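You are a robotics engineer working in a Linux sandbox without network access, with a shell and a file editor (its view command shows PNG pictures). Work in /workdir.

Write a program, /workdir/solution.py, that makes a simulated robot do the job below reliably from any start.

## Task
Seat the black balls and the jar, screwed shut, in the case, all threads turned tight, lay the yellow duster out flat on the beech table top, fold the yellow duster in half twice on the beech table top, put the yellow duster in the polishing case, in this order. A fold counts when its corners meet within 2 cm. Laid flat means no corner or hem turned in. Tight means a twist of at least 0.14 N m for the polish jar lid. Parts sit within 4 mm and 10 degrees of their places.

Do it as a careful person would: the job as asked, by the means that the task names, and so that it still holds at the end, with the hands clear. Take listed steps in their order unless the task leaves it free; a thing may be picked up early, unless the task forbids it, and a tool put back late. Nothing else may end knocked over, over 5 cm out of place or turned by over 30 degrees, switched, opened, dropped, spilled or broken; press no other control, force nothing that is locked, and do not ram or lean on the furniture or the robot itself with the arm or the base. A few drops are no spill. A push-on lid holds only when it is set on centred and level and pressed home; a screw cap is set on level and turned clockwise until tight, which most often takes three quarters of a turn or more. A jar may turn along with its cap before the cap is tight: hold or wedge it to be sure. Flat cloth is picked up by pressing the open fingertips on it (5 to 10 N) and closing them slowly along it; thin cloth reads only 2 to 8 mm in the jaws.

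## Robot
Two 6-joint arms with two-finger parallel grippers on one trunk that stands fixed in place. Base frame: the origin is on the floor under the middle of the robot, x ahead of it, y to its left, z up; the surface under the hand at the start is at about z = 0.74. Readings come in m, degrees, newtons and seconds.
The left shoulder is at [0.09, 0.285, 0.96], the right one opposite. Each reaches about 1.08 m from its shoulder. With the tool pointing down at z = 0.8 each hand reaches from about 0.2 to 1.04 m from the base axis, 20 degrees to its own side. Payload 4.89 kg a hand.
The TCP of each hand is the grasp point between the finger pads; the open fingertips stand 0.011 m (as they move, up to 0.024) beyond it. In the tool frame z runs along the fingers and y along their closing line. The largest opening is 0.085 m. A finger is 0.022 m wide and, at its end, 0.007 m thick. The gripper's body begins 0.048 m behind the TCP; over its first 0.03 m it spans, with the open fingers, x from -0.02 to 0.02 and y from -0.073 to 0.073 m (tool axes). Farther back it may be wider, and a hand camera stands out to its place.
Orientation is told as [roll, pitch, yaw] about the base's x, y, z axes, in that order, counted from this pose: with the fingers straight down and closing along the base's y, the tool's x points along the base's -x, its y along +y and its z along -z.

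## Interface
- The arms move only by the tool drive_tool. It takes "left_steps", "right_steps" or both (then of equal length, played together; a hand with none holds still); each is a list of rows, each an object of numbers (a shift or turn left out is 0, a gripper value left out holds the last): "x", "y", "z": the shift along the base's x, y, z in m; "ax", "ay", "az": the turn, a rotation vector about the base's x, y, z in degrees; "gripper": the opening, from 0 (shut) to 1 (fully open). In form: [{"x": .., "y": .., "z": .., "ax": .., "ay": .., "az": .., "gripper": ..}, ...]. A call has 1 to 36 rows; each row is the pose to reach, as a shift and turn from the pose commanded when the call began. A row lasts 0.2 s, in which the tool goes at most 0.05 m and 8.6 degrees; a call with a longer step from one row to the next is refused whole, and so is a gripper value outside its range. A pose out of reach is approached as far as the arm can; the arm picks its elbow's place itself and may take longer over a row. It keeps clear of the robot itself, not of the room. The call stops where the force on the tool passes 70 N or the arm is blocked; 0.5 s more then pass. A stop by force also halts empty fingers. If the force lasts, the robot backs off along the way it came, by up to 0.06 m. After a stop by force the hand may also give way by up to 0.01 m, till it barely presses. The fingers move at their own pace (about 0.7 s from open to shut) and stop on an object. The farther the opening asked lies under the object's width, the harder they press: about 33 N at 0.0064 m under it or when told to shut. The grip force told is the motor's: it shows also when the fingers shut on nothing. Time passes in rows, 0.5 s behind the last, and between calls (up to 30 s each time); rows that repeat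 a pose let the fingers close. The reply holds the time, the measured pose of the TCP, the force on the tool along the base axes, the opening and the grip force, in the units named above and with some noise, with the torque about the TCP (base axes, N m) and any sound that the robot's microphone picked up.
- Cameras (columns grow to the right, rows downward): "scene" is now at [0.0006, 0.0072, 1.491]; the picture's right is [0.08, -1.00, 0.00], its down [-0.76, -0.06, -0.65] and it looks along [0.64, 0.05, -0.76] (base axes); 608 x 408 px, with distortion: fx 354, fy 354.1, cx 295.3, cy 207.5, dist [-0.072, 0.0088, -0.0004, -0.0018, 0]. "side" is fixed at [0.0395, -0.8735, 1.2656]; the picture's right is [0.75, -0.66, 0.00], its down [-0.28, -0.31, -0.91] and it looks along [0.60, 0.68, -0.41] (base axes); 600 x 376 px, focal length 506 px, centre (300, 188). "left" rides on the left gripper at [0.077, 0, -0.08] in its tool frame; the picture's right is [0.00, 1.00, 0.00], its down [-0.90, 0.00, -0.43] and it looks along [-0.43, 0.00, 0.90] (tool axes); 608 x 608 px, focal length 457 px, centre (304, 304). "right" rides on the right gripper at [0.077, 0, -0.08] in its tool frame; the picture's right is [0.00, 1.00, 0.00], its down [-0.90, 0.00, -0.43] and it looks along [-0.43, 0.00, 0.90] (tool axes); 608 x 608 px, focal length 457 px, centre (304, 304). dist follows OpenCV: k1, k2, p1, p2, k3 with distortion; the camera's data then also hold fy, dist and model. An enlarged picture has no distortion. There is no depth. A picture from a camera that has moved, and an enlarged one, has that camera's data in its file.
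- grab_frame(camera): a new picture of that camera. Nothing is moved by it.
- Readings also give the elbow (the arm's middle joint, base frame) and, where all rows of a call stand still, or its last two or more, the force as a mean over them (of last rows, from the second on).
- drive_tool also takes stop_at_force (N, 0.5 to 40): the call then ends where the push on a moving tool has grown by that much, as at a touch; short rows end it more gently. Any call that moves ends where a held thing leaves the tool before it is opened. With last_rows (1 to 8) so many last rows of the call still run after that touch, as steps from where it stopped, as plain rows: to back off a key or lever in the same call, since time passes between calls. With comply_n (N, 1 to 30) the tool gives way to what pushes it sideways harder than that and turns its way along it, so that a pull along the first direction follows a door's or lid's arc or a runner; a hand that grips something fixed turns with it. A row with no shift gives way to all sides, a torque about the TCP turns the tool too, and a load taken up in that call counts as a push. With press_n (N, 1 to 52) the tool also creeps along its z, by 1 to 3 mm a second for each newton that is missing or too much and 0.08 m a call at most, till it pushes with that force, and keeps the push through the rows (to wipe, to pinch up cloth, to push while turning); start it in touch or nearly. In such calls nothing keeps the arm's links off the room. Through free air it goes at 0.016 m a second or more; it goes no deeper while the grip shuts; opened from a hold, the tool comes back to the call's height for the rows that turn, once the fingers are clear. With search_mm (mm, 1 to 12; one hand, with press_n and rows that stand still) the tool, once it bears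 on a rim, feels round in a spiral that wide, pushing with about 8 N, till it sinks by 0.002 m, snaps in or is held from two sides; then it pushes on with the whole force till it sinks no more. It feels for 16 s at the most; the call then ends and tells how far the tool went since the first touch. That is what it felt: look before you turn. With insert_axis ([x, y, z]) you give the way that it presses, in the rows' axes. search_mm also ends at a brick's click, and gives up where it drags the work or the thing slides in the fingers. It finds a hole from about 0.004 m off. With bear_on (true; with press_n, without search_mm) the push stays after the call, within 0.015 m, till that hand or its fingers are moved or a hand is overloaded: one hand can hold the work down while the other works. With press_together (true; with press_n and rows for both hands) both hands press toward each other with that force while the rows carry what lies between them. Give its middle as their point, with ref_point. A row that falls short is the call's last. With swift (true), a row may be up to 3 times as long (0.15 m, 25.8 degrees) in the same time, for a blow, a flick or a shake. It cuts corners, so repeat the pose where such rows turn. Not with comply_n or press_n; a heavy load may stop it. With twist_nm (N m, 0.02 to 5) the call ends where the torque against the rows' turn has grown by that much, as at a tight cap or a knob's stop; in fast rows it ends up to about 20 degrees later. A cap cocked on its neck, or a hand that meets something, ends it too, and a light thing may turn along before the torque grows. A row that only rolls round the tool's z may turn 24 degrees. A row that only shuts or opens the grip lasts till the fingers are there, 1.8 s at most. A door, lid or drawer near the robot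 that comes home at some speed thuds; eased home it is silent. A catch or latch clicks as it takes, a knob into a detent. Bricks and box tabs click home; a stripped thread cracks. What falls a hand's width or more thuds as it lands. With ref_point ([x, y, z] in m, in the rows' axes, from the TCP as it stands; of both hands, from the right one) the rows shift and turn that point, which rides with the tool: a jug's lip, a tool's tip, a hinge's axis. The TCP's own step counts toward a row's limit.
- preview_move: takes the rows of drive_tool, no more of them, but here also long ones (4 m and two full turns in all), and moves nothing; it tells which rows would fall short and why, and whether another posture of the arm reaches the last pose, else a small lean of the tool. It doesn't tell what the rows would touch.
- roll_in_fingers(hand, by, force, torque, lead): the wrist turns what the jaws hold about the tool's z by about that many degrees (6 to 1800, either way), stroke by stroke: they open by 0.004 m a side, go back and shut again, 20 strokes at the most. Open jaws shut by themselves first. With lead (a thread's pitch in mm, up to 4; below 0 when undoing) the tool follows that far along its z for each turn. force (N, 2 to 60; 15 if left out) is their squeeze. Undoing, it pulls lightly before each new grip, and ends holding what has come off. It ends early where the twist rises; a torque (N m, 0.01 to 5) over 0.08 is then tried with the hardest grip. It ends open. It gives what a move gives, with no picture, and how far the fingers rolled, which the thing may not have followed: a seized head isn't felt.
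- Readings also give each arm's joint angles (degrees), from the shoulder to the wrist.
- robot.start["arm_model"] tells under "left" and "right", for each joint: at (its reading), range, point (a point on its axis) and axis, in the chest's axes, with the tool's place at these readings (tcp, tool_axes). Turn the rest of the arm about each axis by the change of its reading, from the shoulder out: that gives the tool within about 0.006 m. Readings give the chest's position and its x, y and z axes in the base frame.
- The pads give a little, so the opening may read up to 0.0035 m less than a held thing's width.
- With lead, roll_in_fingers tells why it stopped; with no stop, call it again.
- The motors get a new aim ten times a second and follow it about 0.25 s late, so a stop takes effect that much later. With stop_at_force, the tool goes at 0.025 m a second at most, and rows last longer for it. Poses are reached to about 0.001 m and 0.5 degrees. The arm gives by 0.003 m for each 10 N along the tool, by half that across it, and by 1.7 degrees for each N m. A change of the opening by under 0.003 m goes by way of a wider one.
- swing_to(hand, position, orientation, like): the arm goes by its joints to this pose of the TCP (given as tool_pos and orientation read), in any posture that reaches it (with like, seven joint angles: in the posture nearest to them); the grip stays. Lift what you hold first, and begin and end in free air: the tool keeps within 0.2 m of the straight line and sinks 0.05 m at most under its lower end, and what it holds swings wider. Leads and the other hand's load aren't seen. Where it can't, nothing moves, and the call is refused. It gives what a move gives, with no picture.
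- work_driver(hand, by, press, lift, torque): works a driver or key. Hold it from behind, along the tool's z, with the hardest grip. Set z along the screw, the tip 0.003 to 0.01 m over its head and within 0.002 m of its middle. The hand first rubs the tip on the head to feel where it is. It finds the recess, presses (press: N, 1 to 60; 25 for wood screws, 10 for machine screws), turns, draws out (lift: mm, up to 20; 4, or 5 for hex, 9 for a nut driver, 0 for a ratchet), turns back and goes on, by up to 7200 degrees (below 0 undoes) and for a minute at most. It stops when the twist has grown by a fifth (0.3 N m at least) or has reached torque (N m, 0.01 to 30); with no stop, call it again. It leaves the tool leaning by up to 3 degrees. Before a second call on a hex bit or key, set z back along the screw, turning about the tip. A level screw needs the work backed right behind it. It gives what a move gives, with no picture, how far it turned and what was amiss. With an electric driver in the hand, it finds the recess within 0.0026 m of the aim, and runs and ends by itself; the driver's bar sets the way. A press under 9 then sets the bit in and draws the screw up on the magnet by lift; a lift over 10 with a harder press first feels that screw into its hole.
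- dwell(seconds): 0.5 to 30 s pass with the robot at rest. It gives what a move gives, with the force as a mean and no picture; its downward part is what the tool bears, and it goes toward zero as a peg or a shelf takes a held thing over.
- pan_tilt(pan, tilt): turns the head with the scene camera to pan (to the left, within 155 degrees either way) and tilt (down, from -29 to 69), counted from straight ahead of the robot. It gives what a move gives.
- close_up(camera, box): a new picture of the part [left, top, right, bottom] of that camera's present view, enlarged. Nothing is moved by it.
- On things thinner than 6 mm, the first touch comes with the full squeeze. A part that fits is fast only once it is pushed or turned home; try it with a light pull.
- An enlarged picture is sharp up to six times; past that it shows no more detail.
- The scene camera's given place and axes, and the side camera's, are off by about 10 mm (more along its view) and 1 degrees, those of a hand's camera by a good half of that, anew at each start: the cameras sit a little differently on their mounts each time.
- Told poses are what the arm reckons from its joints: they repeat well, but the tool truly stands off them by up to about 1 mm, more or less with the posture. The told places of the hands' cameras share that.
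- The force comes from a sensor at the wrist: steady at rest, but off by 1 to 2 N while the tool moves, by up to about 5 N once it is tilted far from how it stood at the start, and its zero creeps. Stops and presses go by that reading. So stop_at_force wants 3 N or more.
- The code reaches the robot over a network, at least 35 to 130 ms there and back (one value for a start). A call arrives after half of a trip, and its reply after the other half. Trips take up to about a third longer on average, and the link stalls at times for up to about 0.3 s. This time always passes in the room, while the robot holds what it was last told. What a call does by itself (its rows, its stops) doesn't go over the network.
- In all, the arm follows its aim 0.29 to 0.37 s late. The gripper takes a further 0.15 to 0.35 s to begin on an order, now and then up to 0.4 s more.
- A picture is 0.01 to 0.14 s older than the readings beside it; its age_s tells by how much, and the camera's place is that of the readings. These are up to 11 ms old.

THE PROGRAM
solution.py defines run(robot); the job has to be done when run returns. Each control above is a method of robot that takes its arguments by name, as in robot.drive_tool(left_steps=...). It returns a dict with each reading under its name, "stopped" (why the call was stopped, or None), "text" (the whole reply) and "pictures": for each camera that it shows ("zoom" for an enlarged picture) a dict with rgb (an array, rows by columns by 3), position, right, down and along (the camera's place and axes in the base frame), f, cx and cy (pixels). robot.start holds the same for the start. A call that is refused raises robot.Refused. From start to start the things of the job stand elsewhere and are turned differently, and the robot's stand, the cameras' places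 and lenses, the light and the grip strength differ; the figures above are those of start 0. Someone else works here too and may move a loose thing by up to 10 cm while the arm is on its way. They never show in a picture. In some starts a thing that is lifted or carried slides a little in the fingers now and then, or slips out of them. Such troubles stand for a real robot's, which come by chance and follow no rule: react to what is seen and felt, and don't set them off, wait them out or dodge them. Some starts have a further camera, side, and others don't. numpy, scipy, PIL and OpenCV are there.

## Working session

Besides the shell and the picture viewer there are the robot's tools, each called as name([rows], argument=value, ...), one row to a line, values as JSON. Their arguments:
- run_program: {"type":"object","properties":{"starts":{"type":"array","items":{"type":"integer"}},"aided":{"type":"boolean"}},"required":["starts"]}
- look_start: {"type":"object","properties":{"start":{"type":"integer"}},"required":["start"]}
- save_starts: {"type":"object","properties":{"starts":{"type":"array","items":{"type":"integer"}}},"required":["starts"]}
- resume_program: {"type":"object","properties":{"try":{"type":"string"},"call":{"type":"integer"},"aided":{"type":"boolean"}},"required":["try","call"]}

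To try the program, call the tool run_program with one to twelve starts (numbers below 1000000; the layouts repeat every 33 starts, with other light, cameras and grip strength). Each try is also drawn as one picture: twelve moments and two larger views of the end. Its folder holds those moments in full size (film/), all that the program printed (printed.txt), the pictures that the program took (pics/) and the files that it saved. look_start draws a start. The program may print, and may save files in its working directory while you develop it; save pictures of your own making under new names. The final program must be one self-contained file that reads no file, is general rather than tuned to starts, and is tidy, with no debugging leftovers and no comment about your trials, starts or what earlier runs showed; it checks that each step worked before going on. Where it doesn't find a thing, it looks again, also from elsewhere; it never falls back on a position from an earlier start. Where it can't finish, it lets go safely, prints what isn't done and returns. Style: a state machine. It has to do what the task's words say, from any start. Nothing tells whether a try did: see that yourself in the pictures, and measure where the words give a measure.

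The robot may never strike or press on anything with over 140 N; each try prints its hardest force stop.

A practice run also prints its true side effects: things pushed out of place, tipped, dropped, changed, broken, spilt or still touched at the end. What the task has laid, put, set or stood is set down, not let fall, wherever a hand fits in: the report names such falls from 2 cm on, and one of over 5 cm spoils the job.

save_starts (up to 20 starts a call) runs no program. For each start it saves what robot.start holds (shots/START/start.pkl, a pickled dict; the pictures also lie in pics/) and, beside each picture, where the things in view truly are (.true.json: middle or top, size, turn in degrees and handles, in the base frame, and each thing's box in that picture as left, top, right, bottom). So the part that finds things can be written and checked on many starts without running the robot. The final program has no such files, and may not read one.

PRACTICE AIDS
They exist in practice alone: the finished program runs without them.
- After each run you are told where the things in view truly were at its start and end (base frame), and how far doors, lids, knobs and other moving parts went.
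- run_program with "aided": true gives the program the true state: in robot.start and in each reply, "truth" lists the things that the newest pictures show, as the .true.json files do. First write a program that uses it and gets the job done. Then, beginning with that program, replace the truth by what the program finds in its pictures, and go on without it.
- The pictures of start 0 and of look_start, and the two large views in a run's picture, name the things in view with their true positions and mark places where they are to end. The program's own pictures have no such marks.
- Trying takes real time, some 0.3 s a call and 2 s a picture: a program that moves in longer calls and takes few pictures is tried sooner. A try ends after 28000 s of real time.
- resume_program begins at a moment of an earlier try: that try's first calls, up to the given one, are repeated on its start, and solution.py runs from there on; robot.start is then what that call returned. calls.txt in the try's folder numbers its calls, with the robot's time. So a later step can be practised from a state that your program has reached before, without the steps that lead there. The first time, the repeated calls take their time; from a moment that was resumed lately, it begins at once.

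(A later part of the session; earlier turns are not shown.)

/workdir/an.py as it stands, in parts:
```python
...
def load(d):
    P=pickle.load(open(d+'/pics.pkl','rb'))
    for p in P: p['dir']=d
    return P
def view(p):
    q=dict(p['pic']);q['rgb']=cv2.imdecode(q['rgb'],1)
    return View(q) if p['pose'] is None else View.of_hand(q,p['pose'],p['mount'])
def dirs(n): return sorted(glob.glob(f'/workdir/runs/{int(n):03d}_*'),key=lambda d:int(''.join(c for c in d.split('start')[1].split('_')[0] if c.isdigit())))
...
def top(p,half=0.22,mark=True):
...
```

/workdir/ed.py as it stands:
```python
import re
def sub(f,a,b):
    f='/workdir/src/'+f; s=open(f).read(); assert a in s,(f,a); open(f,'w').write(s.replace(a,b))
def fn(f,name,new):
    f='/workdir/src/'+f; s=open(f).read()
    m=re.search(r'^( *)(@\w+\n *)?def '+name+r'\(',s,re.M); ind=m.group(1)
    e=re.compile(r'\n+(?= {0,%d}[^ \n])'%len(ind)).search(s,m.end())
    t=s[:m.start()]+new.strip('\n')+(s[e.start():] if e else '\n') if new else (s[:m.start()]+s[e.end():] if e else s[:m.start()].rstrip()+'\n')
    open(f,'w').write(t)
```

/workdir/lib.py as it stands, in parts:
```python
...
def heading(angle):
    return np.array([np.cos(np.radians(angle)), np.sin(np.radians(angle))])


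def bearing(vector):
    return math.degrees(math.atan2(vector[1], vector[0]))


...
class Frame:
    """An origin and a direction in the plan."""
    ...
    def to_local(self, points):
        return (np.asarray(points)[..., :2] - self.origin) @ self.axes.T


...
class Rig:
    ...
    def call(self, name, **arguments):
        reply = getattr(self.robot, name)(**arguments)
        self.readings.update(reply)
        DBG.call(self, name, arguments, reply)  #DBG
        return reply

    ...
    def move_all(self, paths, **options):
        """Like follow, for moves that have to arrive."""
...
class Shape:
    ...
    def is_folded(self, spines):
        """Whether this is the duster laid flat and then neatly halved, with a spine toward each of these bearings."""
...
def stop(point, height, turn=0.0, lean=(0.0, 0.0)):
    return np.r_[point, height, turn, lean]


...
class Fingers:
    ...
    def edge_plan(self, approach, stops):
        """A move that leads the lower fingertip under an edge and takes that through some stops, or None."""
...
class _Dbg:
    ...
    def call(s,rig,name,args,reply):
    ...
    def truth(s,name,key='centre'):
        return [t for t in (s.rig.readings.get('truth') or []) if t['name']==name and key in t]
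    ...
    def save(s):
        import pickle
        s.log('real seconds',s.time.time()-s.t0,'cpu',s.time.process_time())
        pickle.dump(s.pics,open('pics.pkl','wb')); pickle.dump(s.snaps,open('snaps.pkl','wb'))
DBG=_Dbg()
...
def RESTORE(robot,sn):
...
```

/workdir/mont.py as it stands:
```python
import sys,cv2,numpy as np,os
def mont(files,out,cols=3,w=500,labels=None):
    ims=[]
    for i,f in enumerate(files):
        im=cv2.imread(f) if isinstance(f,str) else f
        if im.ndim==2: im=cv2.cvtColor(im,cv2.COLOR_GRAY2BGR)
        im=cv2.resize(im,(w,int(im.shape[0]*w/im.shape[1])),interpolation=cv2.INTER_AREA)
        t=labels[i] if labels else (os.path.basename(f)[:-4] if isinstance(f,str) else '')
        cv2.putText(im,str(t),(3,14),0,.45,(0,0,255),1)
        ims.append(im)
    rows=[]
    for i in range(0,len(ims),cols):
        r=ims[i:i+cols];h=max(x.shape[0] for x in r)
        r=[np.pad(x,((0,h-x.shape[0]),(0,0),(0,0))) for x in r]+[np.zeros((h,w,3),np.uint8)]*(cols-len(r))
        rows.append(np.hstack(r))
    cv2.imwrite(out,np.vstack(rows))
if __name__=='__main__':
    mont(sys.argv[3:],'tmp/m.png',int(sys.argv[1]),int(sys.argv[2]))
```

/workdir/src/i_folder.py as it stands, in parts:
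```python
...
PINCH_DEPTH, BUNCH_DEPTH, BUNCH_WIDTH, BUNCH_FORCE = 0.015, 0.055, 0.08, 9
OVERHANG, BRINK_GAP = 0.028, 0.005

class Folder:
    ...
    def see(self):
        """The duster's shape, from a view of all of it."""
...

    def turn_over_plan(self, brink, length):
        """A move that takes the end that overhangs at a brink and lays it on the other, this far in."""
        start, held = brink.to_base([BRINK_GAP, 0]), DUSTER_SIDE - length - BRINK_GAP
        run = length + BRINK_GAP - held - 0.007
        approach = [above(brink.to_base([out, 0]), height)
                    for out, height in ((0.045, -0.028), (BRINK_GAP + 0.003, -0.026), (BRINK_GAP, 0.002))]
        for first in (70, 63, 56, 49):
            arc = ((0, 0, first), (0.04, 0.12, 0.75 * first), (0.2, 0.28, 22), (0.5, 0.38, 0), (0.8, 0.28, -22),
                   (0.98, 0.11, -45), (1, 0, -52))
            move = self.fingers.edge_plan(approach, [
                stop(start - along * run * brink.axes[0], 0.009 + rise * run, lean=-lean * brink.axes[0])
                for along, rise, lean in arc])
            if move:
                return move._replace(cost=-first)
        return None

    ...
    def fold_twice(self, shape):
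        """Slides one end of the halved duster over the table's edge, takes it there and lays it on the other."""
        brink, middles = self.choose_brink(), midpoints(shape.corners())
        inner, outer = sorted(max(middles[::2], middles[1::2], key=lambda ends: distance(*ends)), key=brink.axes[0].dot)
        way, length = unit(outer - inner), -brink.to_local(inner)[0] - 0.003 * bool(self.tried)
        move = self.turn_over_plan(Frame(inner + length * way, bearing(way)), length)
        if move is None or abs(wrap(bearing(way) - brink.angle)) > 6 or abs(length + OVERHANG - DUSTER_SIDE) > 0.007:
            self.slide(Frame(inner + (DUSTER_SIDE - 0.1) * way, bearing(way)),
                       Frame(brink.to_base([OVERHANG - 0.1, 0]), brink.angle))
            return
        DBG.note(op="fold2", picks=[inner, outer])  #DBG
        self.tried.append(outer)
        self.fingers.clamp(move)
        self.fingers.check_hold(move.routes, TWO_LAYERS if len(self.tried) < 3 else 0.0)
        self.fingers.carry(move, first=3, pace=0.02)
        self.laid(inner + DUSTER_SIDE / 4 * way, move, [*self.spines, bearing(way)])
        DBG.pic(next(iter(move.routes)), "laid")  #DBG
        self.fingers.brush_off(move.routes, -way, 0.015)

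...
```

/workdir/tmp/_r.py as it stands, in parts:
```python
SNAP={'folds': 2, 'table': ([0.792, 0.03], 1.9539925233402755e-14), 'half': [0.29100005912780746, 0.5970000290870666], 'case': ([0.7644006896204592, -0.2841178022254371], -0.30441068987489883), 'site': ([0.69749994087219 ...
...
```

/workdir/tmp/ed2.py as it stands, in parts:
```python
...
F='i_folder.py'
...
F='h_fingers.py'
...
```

View /workdir/tmp/m.png

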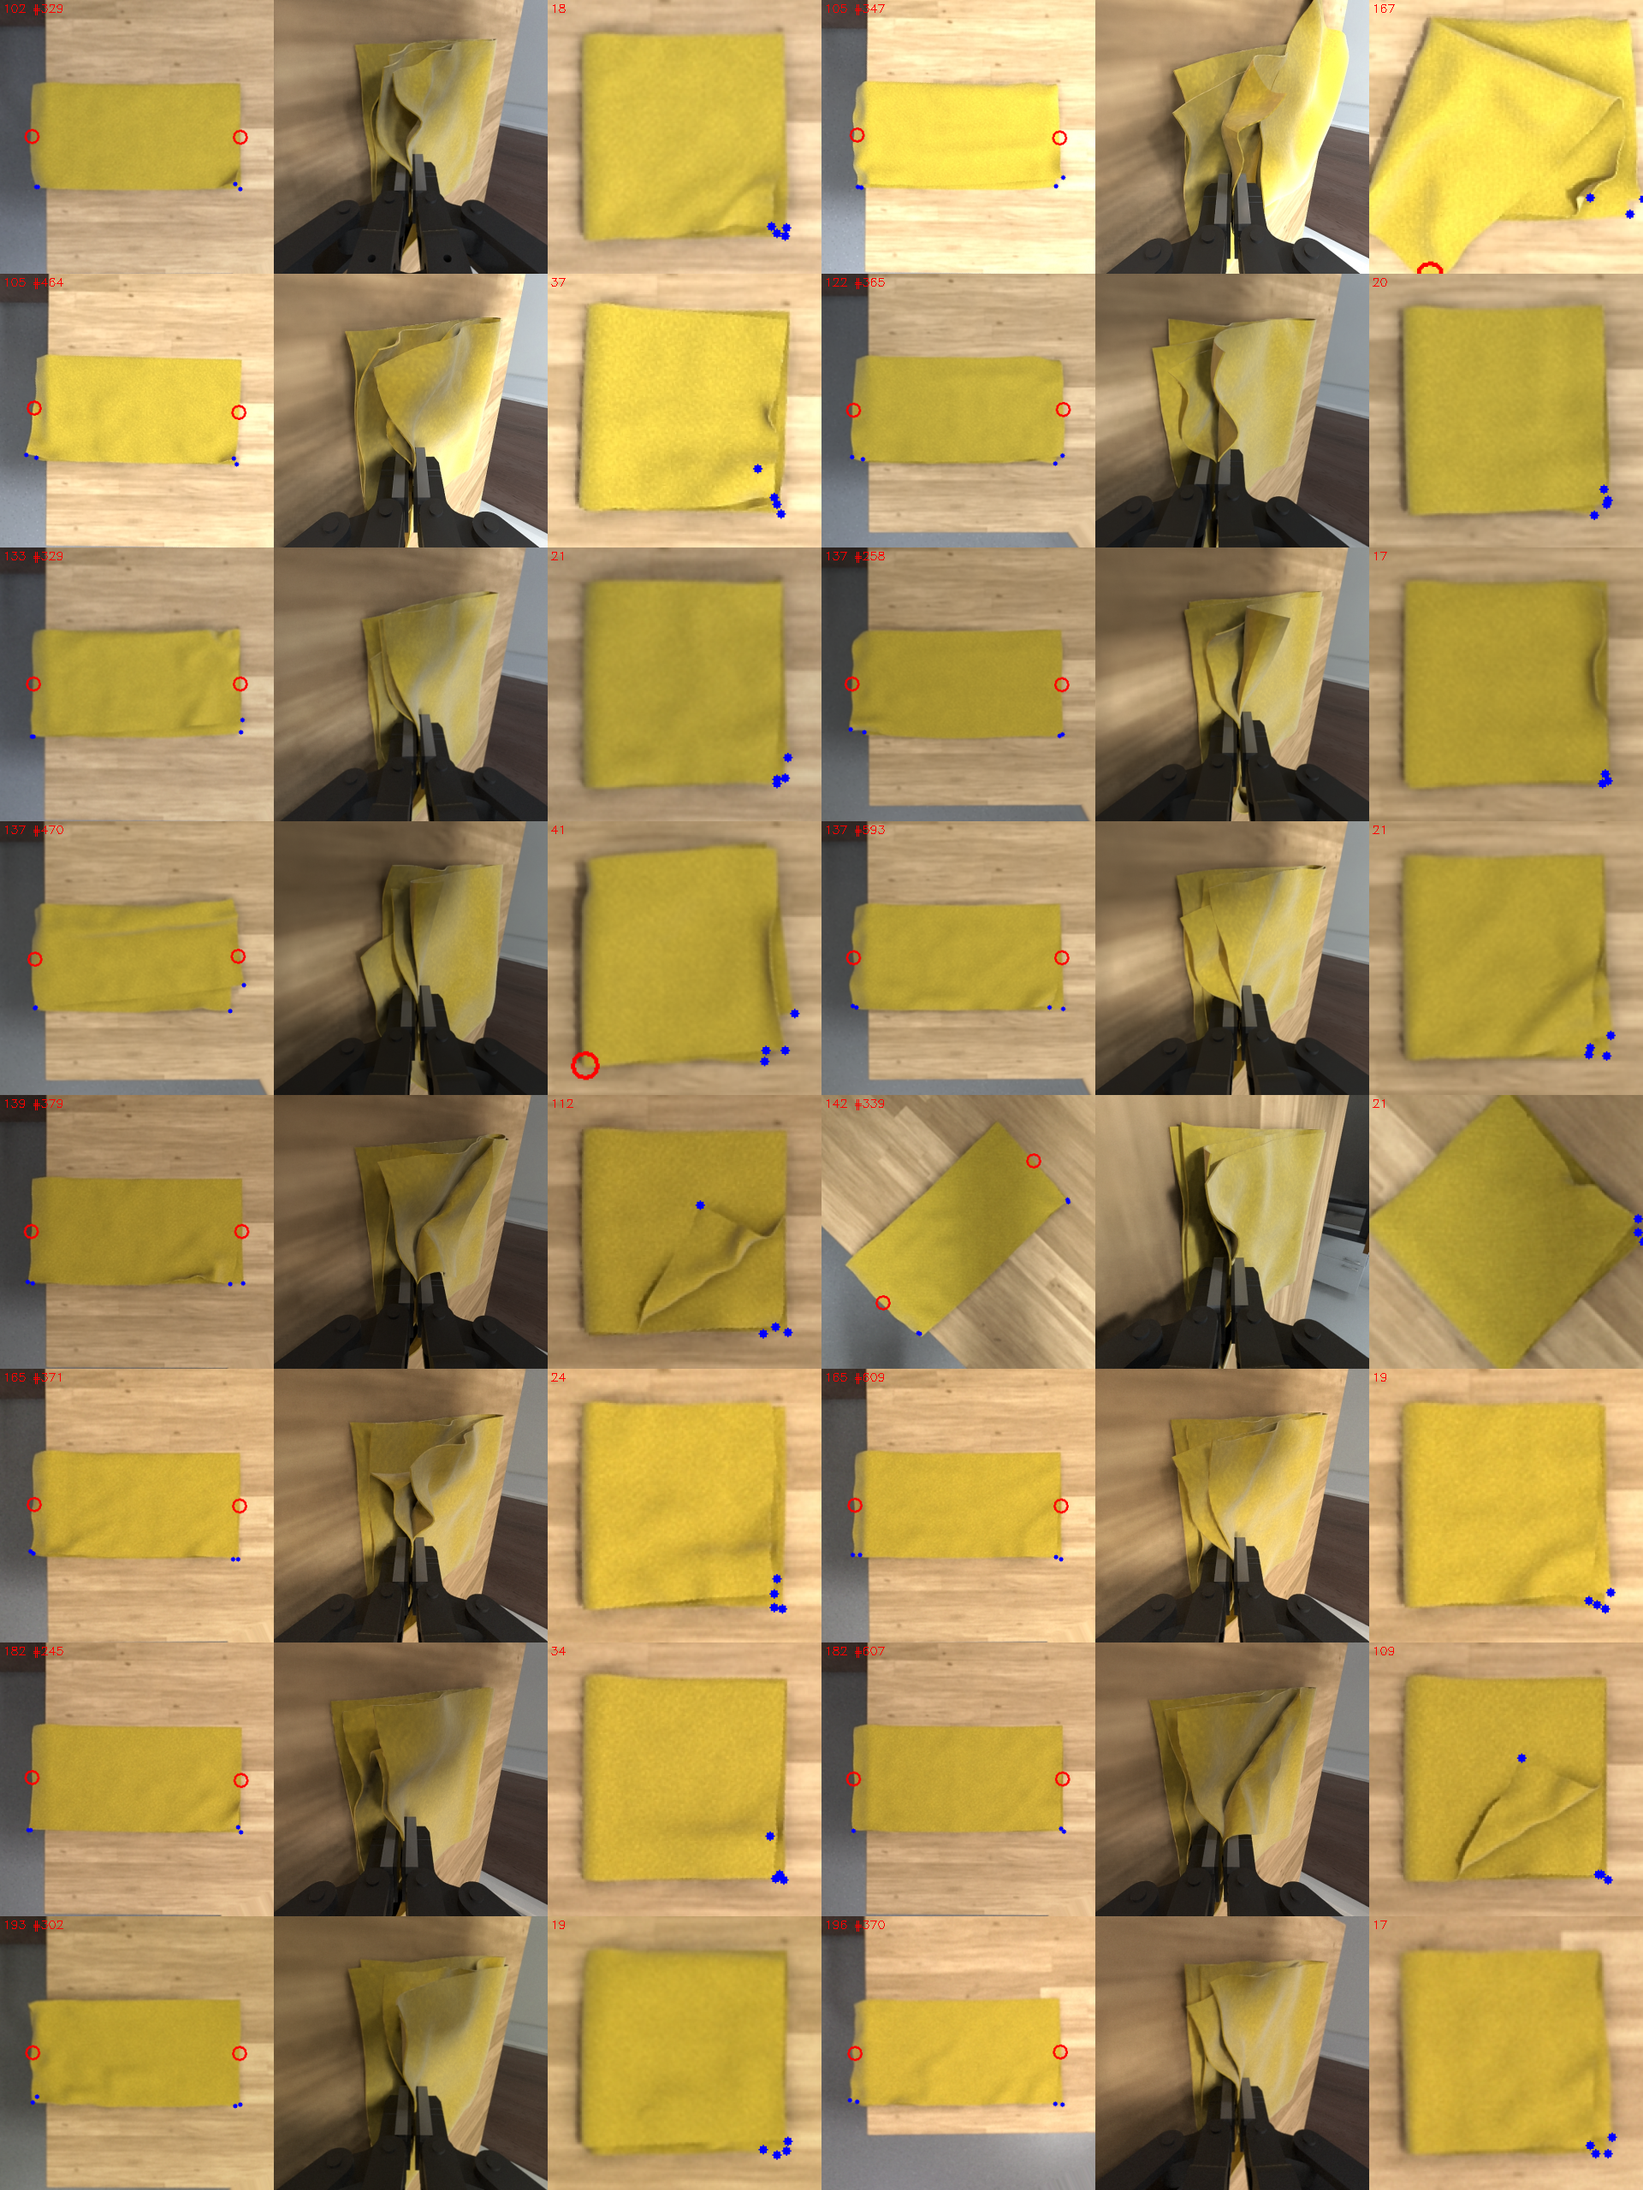

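```bash
cd /workdir && cat res.py exp/e27.py; cat > tmp/e.py <<'E'
from ed import *
sub('src/i_folder.py',"OVERHANG, BRINK_GAP = 0.028, 0.005","OVERHANG, BRINK_GAP, OFF_MIDDLE = 0.028, 0.005, 0.028")
sub('src/i_folder.py',"""        move = self.turn_over_plan(Frame(inner + length * way, bearing(way)), length)
""","""        hold = Frame(inner + length * way - OFF_MIDDLE * heading(self.spines[0]), bearing(way))
        move = self.turn_over_plan(hold, length)
""")
E
python3 - < tmp/e.py
cat > exp/e30.py <<'E'
def run(robot):
    global OFF_MIDDLE
    rig,b,f=RESTORE(robot,SNAP)
    OFF_MIDDLE=OFFX
    try:
        s=f.see(); p=DBG.seen; f.fold_twice(s); s=f.see(); ok=s.is_folded(f.spines)
        inner,outer=p['picks']; fr=Frame(inner,bearing(outer-inner))
        K=np.array(DBG.truth('yellow duster')[0]['own_corners']); l=np.c_[fr.to_local(K),K[:,2]-.741]
        print(ok,'gap',round(1000*cdist(K,K).max()),np.round(l*1000).astype(int).tolist(),np.round(DBG.seen.get('sides',0),3))
    finally: DBG.save()
OFFX=0.030
E
python3 res.py runs/048_start182 245 exp/e30.py; grep -n "^24[3-7]" runs/048_start182/calls.txt | head
```

```text
import sys,pickle,build
d,n,exp=sys.argv[1:4]
S=pickle.load(open(f'/workdir/runs/{d}/snaps.pkl','rb')); print(list(S))
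open('/workdir/tmp/_r.py','w').write('SNAP='+repr(S[int(n)])+'\n'+open(exp).read())
build.build('dbg','/workdir/tmp/_r.py'); build.build('dbg',None,'lib.py')
def run(robot):
    rig,b,f=RESTORE(robot,SNAP); f.spines=[180,-90]; F=f.fingers
    c=F.carry
    def carry(move,first=2,last=None,**k):
        for a,z in ([(2,5)] if first==2 else [(5,6),(6,8),(8,last)]): c(move,a,z,**k); DBG.zoom(rig.pose(next(iter(move.routes)))[:2]+(-.03,.04),half=.14)
    F.carry=carry
    try:
        for i in range(4):
            sh=f.see(); sh.is_folded(2)
            if f.is_stowed(sh): break
            f.stow(sh)
        f.slide(Frame(sh.centre,0),Frame(sh.centre+(.012,.012),8)); f.see()
    finally: DBG.save()
243:243 477.5 s drive_tool
244:244 478.6 s dwell
245:245 478.7 s grab_frame
246:246 483.1 s drive_tool
247:247 485.2 s drive_tool
Traceback (most recent call last):
  File "<stdin>", line 2, in <module>
  File "/workdir/ed.py", line 3, in sub
    f='/workdir/src/'+f; s=open(f).read(); assert a in s,(f,a); open(f,'w').write(s.replace(a,b))
                           ~~~~^^^
FileNotFoundError: [Errno 2] No such file or directory: '/workdir/src/src/i_folder.py'
Traceback (most recent call last):
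  File "/workdir/res.py", line 3, in <module>
    S=pickle.load(open(f'/workdir/runs/{d}/snaps.pkl','rb')); print(list(S))
                  ~~~~^^^^^^^^^^^^^^^^^^^^^^^^^^^^^^^^^^^^^
FileNotFoundError: [Errno 2] No such file or directory: '/workdir/runs/runs/048_start182/snaps.pkl'
```

resume_program(try="048_start182", call=245, aided=true)

```text
start 182: the program crashed; ended at 479 s after 0 calls; force stops 0; side effects: none; picture: runs/049_start182/film.png
truly, at the start (base frame, m): polish jar middle [0.478, -0.107, 0.763], turned -27.0 degrees; black ball middle [0.58, -0.449, 0.746], turned 155.0 degrees; black ball middle [0.386, -0.229, 0.746], turned -108.0 degrees; polish jar lid middle [0.432, -0.193, 0.746], turned -94.0 degrees; yellow duster middle [0.577, 0.387, 0.759], its own corners [[0.575, 0.401, 0.741], [0.506, 0.304, 0.741], [0.671, 0.345, 0.741], [0.618, 0.496, 0.741]], 28% lying open; beech table top top [0.643, 0.03, 0.74], turned 90.0 degrees; polishing case top [0.579, -0.285, 0.745], turned -90.0 degrees; polishing case middle [0.613, -0.285, 0.75], turned -90.0 degrees; ball rest middle [0.417, -0.368, 0.744], turned 0.0 degrees
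truly, at the end (base frame, m): polish jar middle [0.706, -0.286, 0.767], turned -32.0 degrees; black ball middle [0.705, -0.216, 0.762], turned 177.0 degrees; black ball middle [0.706, -0.356, 0.762], turned -130.0 degrees; polish jar lid middle [0.706, -0.286, 0.788], turned 170.0 degrees; yellow duster middle [0.538, 0.504, 0.741], its own corners [[0.47, 0.651, 0.742], [0.474, 0.36, 0.742], [0.467, 0.356, 0.741], [0.47, 0.651, 0.734]], 52% lying open; beech table top top [0.643, 0.03, 0.74], turned 90.0 degrees; polishing case top [0.58, -0.286, 0.745], turned -90.0 degrees; ball rest middle [0.417, -0.368, 0.744], turned 0.0 degrees; light switch rocker middle [0.934, 0.5, 1.143], turned to 7.0 degrees (shut -7.0, open 7.0); polishing case middle [0.614, -0.286, 0.75], turned -90.0 degrees
truly, parts that move: light switch rocker turns from -7 (shut) to 7 (open) degrees: 7 at the start, 7 to 7 on the way, 7 at the end
Traceback (most recent call last):
  File "solution.py", line 1893, in run
    try: job.run()
         ~~~~~~~^^
  File "solution.py", line 1810, in run
    state = getattr(self, state.name.lower())(visits[state] - 1)
  File "solution.py", line 1726, in find_table
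    self.bench.find_table(attempt)
    ~~~~~~~~~~~~~~~~~~~~~^^^^^^^^^
  File "solution.py", line 796, in find_table
    views = [View(rig.robot.start["pictures"]["scene"])]
                  ~~~~~~~~~~~~~~~~~~~~~~~~~~~^^^^^^^^^
KeyError: 'scene'
```

```bash
cd /workdir; sed -i "s#'src/i_folder#'i_folder#" tmp/e.py && python3 - < tmp/e.py && python3 res.py 048_start182 245 exp/e30.py
```

```text
[153, 162, 182, 201, 211, 230, 245, 257, 270, 291, 303, 314, 330, 339, 359, 378, 391, 411, 433, 443, 463, 473, 488, 505, 525, 544, 554, 573, 592, 607, 619]
```

resume_program(try="048_start182", call=245, aided=true)

```text
start 182: the program ran to its end; ended at 516 s after 22 calls; force stops 0; side effects: none; picture: runs/050_start182/film.png
truly, at the start (base frame, m): polish jar middle [0.478, -0.107, 0.763], turned -27.0 degrees; black ball middle [0.58, -0.449, 0.746], turned 155.0 degrees; black ball middle [0.386, -0.229, 0.746], turned -108.0 degrees; polish jar lid middle [0.432, -0.193, 0.746], turned -94.0 degrees; yellow duster middle [0.577, 0.387, 0.759], its own corners [[0.575, 0.401, 0.741], [0.506, 0.304, 0.741], [0.671, 0.345, 0.741], [0.618, 0.496, 0.741]], 28% lying open; beech table top top [0.643, 0.03, 0.74], turned 90.0 degrees; polishing case top [0.579, -0.285, 0.745], turned -90.0 degrees; polishing case middle [0.613, -0.285, 0.75], turned -90.0 degrees; ball rest middle [0.417, -0.368, 0.744], turned 0.0 degrees
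truly, at the end (base frame, m): polish jar middle [0.706, -0.286, 0.767], turned -32.0 degrees; black ball middle [0.706, -0.356, 0.762], turned -130.0 degrees; polish jar lid middle [0.706, -0.286, 0.788], turned 170.0 degrees; yellow duster middle [0.536, 0.427, 0.744], its own corners [[0.469, 0.358, 0.742], [0.471, 0.355, 0.742], [0.468, 0.353, 0.741], [0.466, 0.36, 0.751]], 26% lying open; beech table top top [0.643, 0.03, 0.74], turned 90.0 degrees; polishing case top [0.58, -0.286, 0.745], turned -90.0 degrees; ball rest middle [0.417, -0.368, 0.744], turned 0.0 degrees; light switch rocker middle [0.934, 0.5, 1.143], turned to 7.0 degrees (shut -7.0, open 7.0); polishing case middle [0.614, -0.286, 0.75], turned -90.0 degrees
truly, parts that move: light switch rocker turns from -7 (shut) to 7 (open) degrees: 7 at the start, 7 to 7 on the way, 7 at the end
True gap 12 [[1, 71, 1], [-2, 69, 1], [-4, 72, 0], [3, 74, 10]] [0.146 0.147 0.148 0.15 ]
```

```bash
cd /workdir; sed -i 's/^OFFX=.*/OFFX=0.0/' solution.py
```

```text
(no output)
```

resume_program(try="048_start182", call=245, aided=true)

```text
start 182: the program ran to its end; ended at 515 s after 22 calls; force stops 0; side effects: none; picture: runs/051_start182/film.png
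truly, at the start (base frame, m): polish jar middle [0.478, -0.107, 0.763], turned -27.0 degrees; black ball middle [0.58, -0.449, 0.746], turned 155.0 degrees; black ball middle [0.386, -0.229, 0.746], turned -108.0 degrees; polish jar lid middle [0.432, -0.193, 0.746], turned -94.0 degrees; yellow duster middle [0.577, 0.387, 0.759], its own corners [[0.575, 0.401, 0.741], [0.506, 0.304, 0.741], [0.671, 0.345, 0.741], [0.618, 0.496, 0.741]], 28% lying open; beech table top top [0.643, 0.03, 0.74], turned 90.0 degrees; polishing case top [0.579, -0.285, 0.745], turned -90.0 degrees; polishing case middle [0.613, -0.285, 0.75], turned -90.0 degrees; ball rest middle [0.417, -0.368, 0.744], turned 0.0 degrees
truly, at the end (base frame, m): polish jar middle [0.706, -0.286, 0.767], turned -32.0 degrees; black ball middle [0.706, -0.356, 0.762], turned -130.0 degrees; polish jar lid middle [0.706, -0.286, 0.788], turned 170.0 degrees; yellow duster middle [0.538, 0.426, 0.744], its own corners [[0.5, 0.364, 0.745], [0.471, 0.357, 0.742], [0.467, 0.354, 0.741], [0.47, 0.362, 0.753]], 27% lying open; beech table top top [0.643, 0.03, 0.74], turned 90.0 degrees; polishing case top [0.58, -0.286, 0.745], turned -90.0 degrees; ball rest middle [0.417, -0.368, 0.744], turned 0.0 degrees; light switch rocker middle [0.934, 0.5, 1.143], turned to 7.0 degrees (shut -7.0, open 7.0); polishing case middle [0.614, -0.286, 0.75], turned -90.0 degrees
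truly, parts that move: light switch rocker turns from -7 (shut) to 7 (open) degrees: 7 at the start, 7 to 7 on the way, 7 at the end
True gap 35 [[7, 40, 4], [0, 69, 1], [-3, 73, 0], [5, 70, 12]] [0.145 0.146 0.148 0.149]
```

```bash
cd /workdir; sed -i 's/^OFFX=.*/OFFX=0.045/' solution.py
```

```text
(no output)
```

resume_program(try="048_start182", call=245, aided=true)

```text
start 182: the program ran to its end; ended at 515 s after 22 calls; force stops 0; side effects: none; picture: runs/052_start182/film.png
truly, at the start (base frame, m): polish jar middle [0.478, -0.107, 0.763], turned -27.0 degrees; black ball middle [0.58, -0.449, 0.746], turned 155.0 degrees; black ball middle [0.386, -0.229, 0.746], turned -108.0 degrees; polish jar lid middle [0.432, -0.193, 0.746], turned -94.0 degrees; yellow duster middle [0.577, 0.387, 0.759], its own corners [[0.575, 0.401, 0.741], [0.506, 0.304, 0.741], [0.671, 0.345, 0.741], [0.618, 0.496, 0.741]], 28% lying open; beech table top top [0.643, 0.03, 0.74], turned 90.0 degrees; polishing case top [0.579, -0.285, 0.745], turned -90.0 degrees; polishing case middle [0.613, -0.285, 0.75], turned -90.0 degrees; ball rest middle [0.417, -0.368, 0.744], turned 0.0 degrees
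truly, at the end (base frame, m): polish jar middle [0.706, -0.286, 0.767], turned -32.0 degrees; black ball middle [0.706, -0.356, 0.762], turned -130.0 degrees; polish jar lid middle [0.706, -0.286, 0.788], turned 170.0 degrees; yellow duster middle [0.536, 0.426, 0.743], its own corners [[0.465, 0.361, 0.741], [0.47, 0.356, 0.742], [0.468, 0.353, 0.741], [0.46, 0.36, 0.747]], 26% lying open; beech table top top [0.643, 0.03, 0.74], turned 90.0 degrees; polishing case top [0.58, -0.286, 0.745], turned -90.0 degrees; ball rest middle [0.417, -0.368, 0.744], turned 0.0 degrees; light switch rocker middle [0.934, 0.5, 1.143], turned to 7.0 degrees (shut -7.0, open 7.0); polishing case middle [0.614, -0.286, 0.75], turned -90.0 degrees
truly, parts that move: light switch rocker turns from -7 (shut) to 7 (open) degrees: 7 at the start, 7 to 7 on the way, 7 at the end
True gap 12 [[4, 75, 0], [-1, 70, 1], [-4, 72, 0], [3, 80, 6]] [0.145 0.148 0.149 0.152]
```

```bash
cd /workdir && cat > tmp/a.py <<'E'
from an import *
ims=[];lab=[]
for n in (51,50,52):
 for d in dirs(n):
    A=load(d)
    ims+=[view(A[-2]).rgb[...,::-1].copy(),top(A[-1],.1)];lab+=[str(n),'']
mont(ims,'tmp/m.png',6,300,lab)
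E
python3 - < tmp/a.py
```

```text
(no output)
```

View /workdir/tmp/m.png

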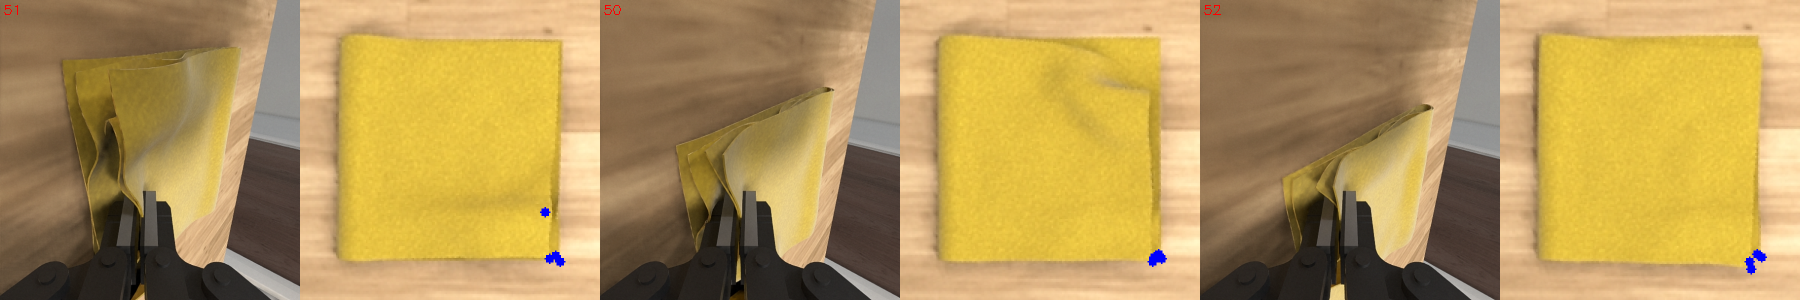

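```bash
cd /workdir && cat > tmp/e.py <<'E'
from ed import *
sub('i_folder.py','''    def turn_over_plan(self, brink, length):
        """A move that takes the end that overhangs at a brink and lays it on the other, this far in."""''','''    def turn_over_plan(self, brink, length, swerve=np.zeros(2)):
        """A move that takes the end that overhangs at a brink and lays it on the other, this far in."""''')
sub('i_folder.py','''            arc = ((0, 0, first), (0.04, 0.12, 0.75 * first), (0.2, 0.28, 22), (0.5, 0.38, 0), (0.8, 0.28, -22),
                   (0.98, 0.11, -45), (1, 0, -52))
            move = self.fingers.edge_plan(approach, [
                stop(start - along * run * brink.axes[0], 0.009 + rise * run, lean=-lean * brink.axes[0])
                for along, rise, lean in arc])''','''            arc = ARC(first)
            move = self.fingers.edge_plan(approach, [
                stop(start - along * run * brink.axes[0] + aside * swerve, 0.009 + rise * run, lean=-lean * brink.axes[0])
                for along, aside, rise, lean in arc])''')
sub('i_folder.py',"self.turn_over_plan(hold, length)","self.turn_over_plan(hold, length, heading(self.spines[0]))")
sub('i_folder.py',"0.005, 0.028\n","""0.005, 0.04
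ARC = lambda first: ((0, 0, 0, first), (0.04, 0, 0.12, 0.75 * first), (0.2, 0, 0.28, 22), (0.5, 0, 0.38, 0), (0.8, 0, 0.28, -22), (0.98, 0, 0.11, -45), (1, 0, 0, -52))
""")
E
python3 - < tmp/e.py
cat > exp/e30.py <<'E'
def run(robot):
    global OFF_MIDDLE
    rig,b,f=RESTORE(robot,SNAP); F=f.fingers
    OFF_MIDDLE=OFFX
    c=F.carry
    def carry(move,first=2,last=None,**k):
        for a,z in ((3,8),(8,10),(10,12),(12,14),(14,None)):
            rig.move_all({h:r[a:z] for h,r in move.routes.items()},**k); DBG.zoom(f.place,half=.2); DBG.pic(next(iter(move.routes)),'laid')
    if ZOOM: F.carry=carry; rig.call('pan_tilt',pan=bearing(f.place),tilt=45)
    try:
        s=f.see(); p=DBG.seen; f.fold_twice(s); s=f.see(); ok=s.is_folded(f.spines)
        inner,outer=p['picks']; fr=Frame(inner,bearing(outer-inner))
        K=np.array(DBG.truth('yellow duster')[0]['own_corners']); l=np.c_[fr.to_local(K),K[:,2]-.741]
        print(ok,'gap',round(1000*cdist(K,K).max()),np.round(l*1000).astype(int).tolist(),np.round(DBG.seen.get('sides',0),3))
    finally: DBG.save()
OFFX=0.030; ZOOM=1
E
python3 res.py 048_start182 245 exp/e30.py
cat > tmp/c8.py <<'E'
from an import *
ims=[];lab=[]
for d in sorted(glob.glob('/workdir/runs/*'))[-int(os.environ.get('K',1)):]:
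    A=load(d)
    r=[cv2.imdecode(p['pic']['rgb'],1)[...,::-1].copy() for p in A if p['tag']=='zoom']
    if r: r+=[top(A[0],.2)]
    r+=[cv2.imdecode(p['pic']['rgb'],1)[...,::-1].copy() for p in A if p['tag']=='laid'][:5]+[top(A[-1],.1)]
    ims+=r; lab+=[d[-12:]]+['']*(len(r)-1)
mont(ims,'tmp/m.png',6,320,lab)
E
```

```text
[153, 162, 182, 201, 211, 230, 245, 257, 270, 291, 303, 314, 330, 339, 359, 378, 391, 411, 433, 443, 463, 473, 488, 505, 525, 544, 554, 573, 592, 607, 619]
```

resume_program(try="048_start182", call=245, aided=true)

```text
start 182: the program ran to its end; ended at 522 s after 38 calls; force stops 0; side effects: none; picture: runs/053_start182/film.png
truly, at the start (base frame, m): polish jar middle [0.478, -0.107, 0.763], turned -27.0 degrees; black ball middle [0.58, -0.449, 0.746], turned 155.0 degrees; black ball middle [0.386, -0.229, 0.746], turned -108.0 degrees; polish jar lid middle [0.432, -0.193, 0.746], turned -94.0 degrees; yellow duster middle [0.577, 0.387, 0.759], its own corners [[0.575, 0.401, 0.741], [0.506, 0.304, 0.741], [0.671, 0.345, 0.741], [0.618, 0.496, 0.741]], 28% lying open; beech table top top [0.643, 0.03, 0.74], turned 90.0 degrees; polishing case top [0.579, -0.285, 0.745], turned -90.0 degrees; polishing case middle [0.613, -0.285, 0.75], turned -90.0 degrees; ball rest middle [0.417, -0.368, 0.744], turned 0.0 degrees
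truly, at the end (base frame, m): polish jar middle [0.706, -0.286, 0.767], turned -32.0 degrees; black ball middle [0.705, -0.216, 0.762], turned 177.0 degrees; black ball middle [0.706, -0.356, 0.762], turned -130.0 degrees; polish jar lid middle [0.706, -0.286, 0.788], turned 170.0 degrees; yellow duster middle [0.536, 0.428, 0.744], its own corners [[0.471, 0.36, 0.742], [0.472, 0.356, 0.742], [0.468, 0.353, 0.741], [0.468, 0.361, 0.752]], 26% lying open; beech table top top [0.643, 0.03, 0.74], turned 90.0 degrees; polishing case top [0.58, -0.286, 0.745], turned -90.0 degrees; ball rest middle [0.417, -0.368, 0.744], turned 0.0 degrees; light switch rocker middle [0.934, 0.5, 1.143], turned to 7.0 degrees (shut -7.0, open 7.0); polishing case middle [0.614, -0.286, 0.75], turned -90.0 degrees
truly, parts that move: light switch rocker turns from -7 (shut) to 7 (open) degrees: 7 at the start, 7 to 7 on the way, 7 at the end
True gap 14 [[2, 69, 1], [-2, 68, 1], [-5, 72, 0], [3, 72, 11]] [0.146 0.146 0.147 0.15 ]
```

```bash
cd /workdir; python3 - < tmp/c8.py
```

```text
(no output)
```

View /workdir/tmp/m.png

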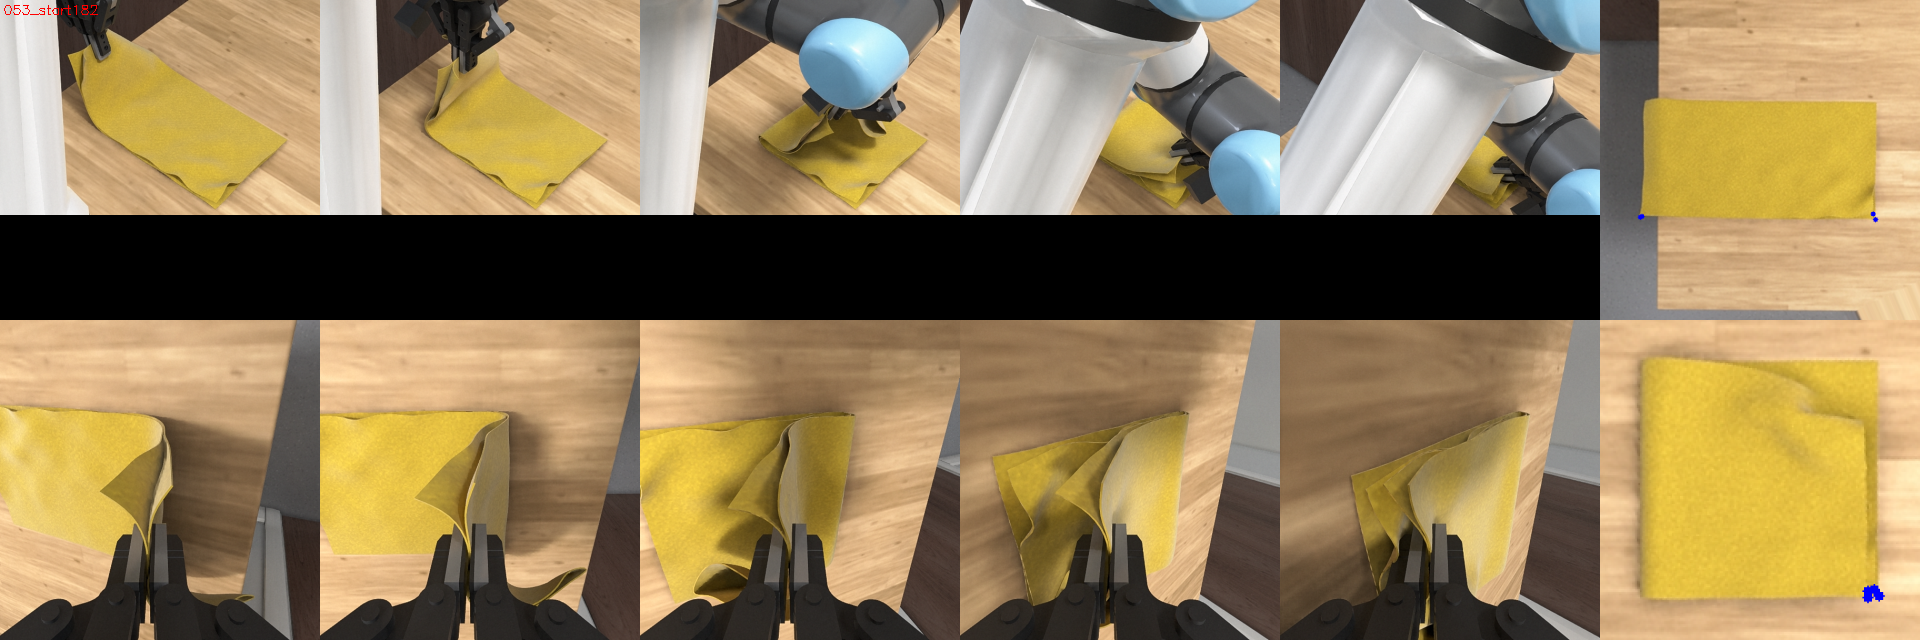

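```bash
cd /workdir && sed -i 's/^OFFX=.*/OFFX=0.030; ZOOM=0; ARC = lambda first: ((0, 0, 0, first), (0.04, 0, 0.12, 0.75 * first), (0.2, 0, 0.28, 22), (0.5, 0.015, 0.37, 0), (0.8, 0.035, 0.26, -22), (0.98, 0.014, 0.11, -45), (1, 0.001, 0, -52))/' solution.py
```

```text
(no output)
```

resume_program(try="048_start182", call=245, aided=true)

```text
start 182: the program ran to its end; ended at 515 s after 22 calls; force stops 0; side effects: none; picture: runs/054_start182/film.png
truly, at the start (base frame, m): polish jar middle [0.478, -0.107, 0.763], turned -27.0 degrees; black ball middle [0.58, -0.449, 0.746], turned 155.0 degrees; black ball middle [0.386, -0.229, 0.746], turned -108.0 degrees; polish jar lid middle [0.432, -0.193, 0.746], turned -94.0 degrees; yellow duster middle [0.577, 0.387, 0.759], its own corners [[0.575, 0.401, 0.741], [0.506, 0.304, 0.741], [0.671, 0.345, 0.741], [0.618, 0.496, 0.741]], 28% lying open; beech table top top [0.643, 0.03, 0.74], turned 90.0 degrees; polishing case top [0.579, -0.285, 0.745], turned -90.0 degrees; polishing case middle [0.613, -0.285, 0.75], turned -90.0 degrees; ball rest middle [0.417, -0.368, 0.744], turned 0.0 degrees
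truly, at the end (base frame, m): polish jar middle [0.706, -0.286, 0.767], turned -32.0 degrees; black ball middle [0.706, -0.356, 0.762], turned -130.0 degrees; polish jar lid middle [0.706, -0.286, 0.788], turned 170.0 degrees; yellow duster middle [0.539, 0.427, 0.744], its own corners [[0.499, 0.361, 0.75], [0.471, 0.358, 0.742], [0.467, 0.355, 0.741], [0.47, 0.361, 0.754]], 26% lying open; beech table top top [0.643, 0.03, 0.74], turned 90.0 degrees; polishing case top [0.58, -0.286, 0.745], turned -90.0 degrees; ball rest middle [0.417, -0.368, 0.744], turned 0.0 degrees; light switch rocker middle [0.934, 0.5, 1.143], turned to 7.0 degrees (shut -7.0, open 7.0); polishing case middle [0.614, -0.286, 0.75], turned -90.0 degrees
truly, parts that move: light switch rocker turns from -7 (shut) to 7 (open) degrees: 7 at the start, 7 to 7 on the way, 7 at the end
True gap 34 [[4, 41, 9], [1, 69, 1], [-2, 73, 0], [4, 70, 13]] [0.145 0.145 0.148 0.151]
```

```bash
cd /workdir && sed -i 's/^OFFX=.*/OFFX=0.040; ZOOM=0; ARC = lambda first: ((0, 0, 0, first), (0.04, 0, 0.12, 0.75 * first), (0.2, 0, 0.28, 22), (0.5, 0.01, 0.36, 0), (0.8, 0.022, 0.23, -15), (0.98, 0.012, 0.10, -42), (1, 0.003, 0, -52))/' solution.py
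```

```text
(no output)
```

resume_program(try="048_start182", call=245, aided=true)

```text
start 182: the program ran to its end; ended at 515 s after 22 calls; force stops 0; side effects: none; picture: runs/055_start182/film.png
truly, at the start (base frame, m): polish jar middle [0.478, -0.107, 0.763], turned -27.0 degrees; black ball middle [0.58, -0.449, 0.746], turned 155.0 degrees; black ball middle [0.386, -0.229, 0.746], turned -108.0 degrees; polish jar lid middle [0.432, -0.193, 0.746], turned -94.0 degrees; yellow duster middle [0.577, 0.387, 0.759], its own corners [[0.575, 0.401, 0.741], [0.506, 0.304, 0.741], [0.671, 0.345, 0.741], [0.618, 0.496, 0.741]], 28% lying open; beech table top top [0.643, 0.03, 0.74], turned 90.0 degrees; polishing case top [0.579, -0.285, 0.745], turned -90.0 degrees; polishing case middle [0.613, -0.285, 0.75], turned -90.0 degrees; ball rest middle [0.417, -0.368, 0.744], turned 0.0 degrees
truly, at the end (base frame, m): polish jar middle [0.706, -0.286, 0.767], turned -32.0 degrees; black ball middle [0.706, -0.356, 0.762], turned -130.0 degrees; polish jar lid middle [0.706, -0.286, 0.788], turned 170.0 degrees; yellow duster middle [0.539, 0.428, 0.743], its own corners [[0.474, 0.36, 0.744], [0.47, 0.359, 0.742], [0.467, 0.355, 0.741], [0.471, 0.36, 0.754]], 26% lying open; beech table top top [0.643, 0.03, 0.74], turned 90.0 degrees; polishing case top [0.58, -0.286, 0.745], turned -90.0 degrees; ball rest middle [0.417, -0.368, 0.744], turned 0.0 degrees; light switch rocker middle [0.934, 0.5, 1.143], turned to 7.0 degrees (shut -7.0, open 7.0); polishing case middle [0.614, -0.286, 0.75], turned -90.0 degrees
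truly, parts that move: light switch rocker turns from -7 (shut) to 7 (open) degrees: 7 at the start, 7 to 7 on the way, 7 at the end
True gap 14 [[3, 66, 3], [2, 70, 1], [-2, 73, 0], [3, 69, 13]] [0.146 0.147 0.148 0.15 ]
```

```bash
cd /workdir; K=2 python3 - < tmp/c8.py
```

```text
(no output)
```

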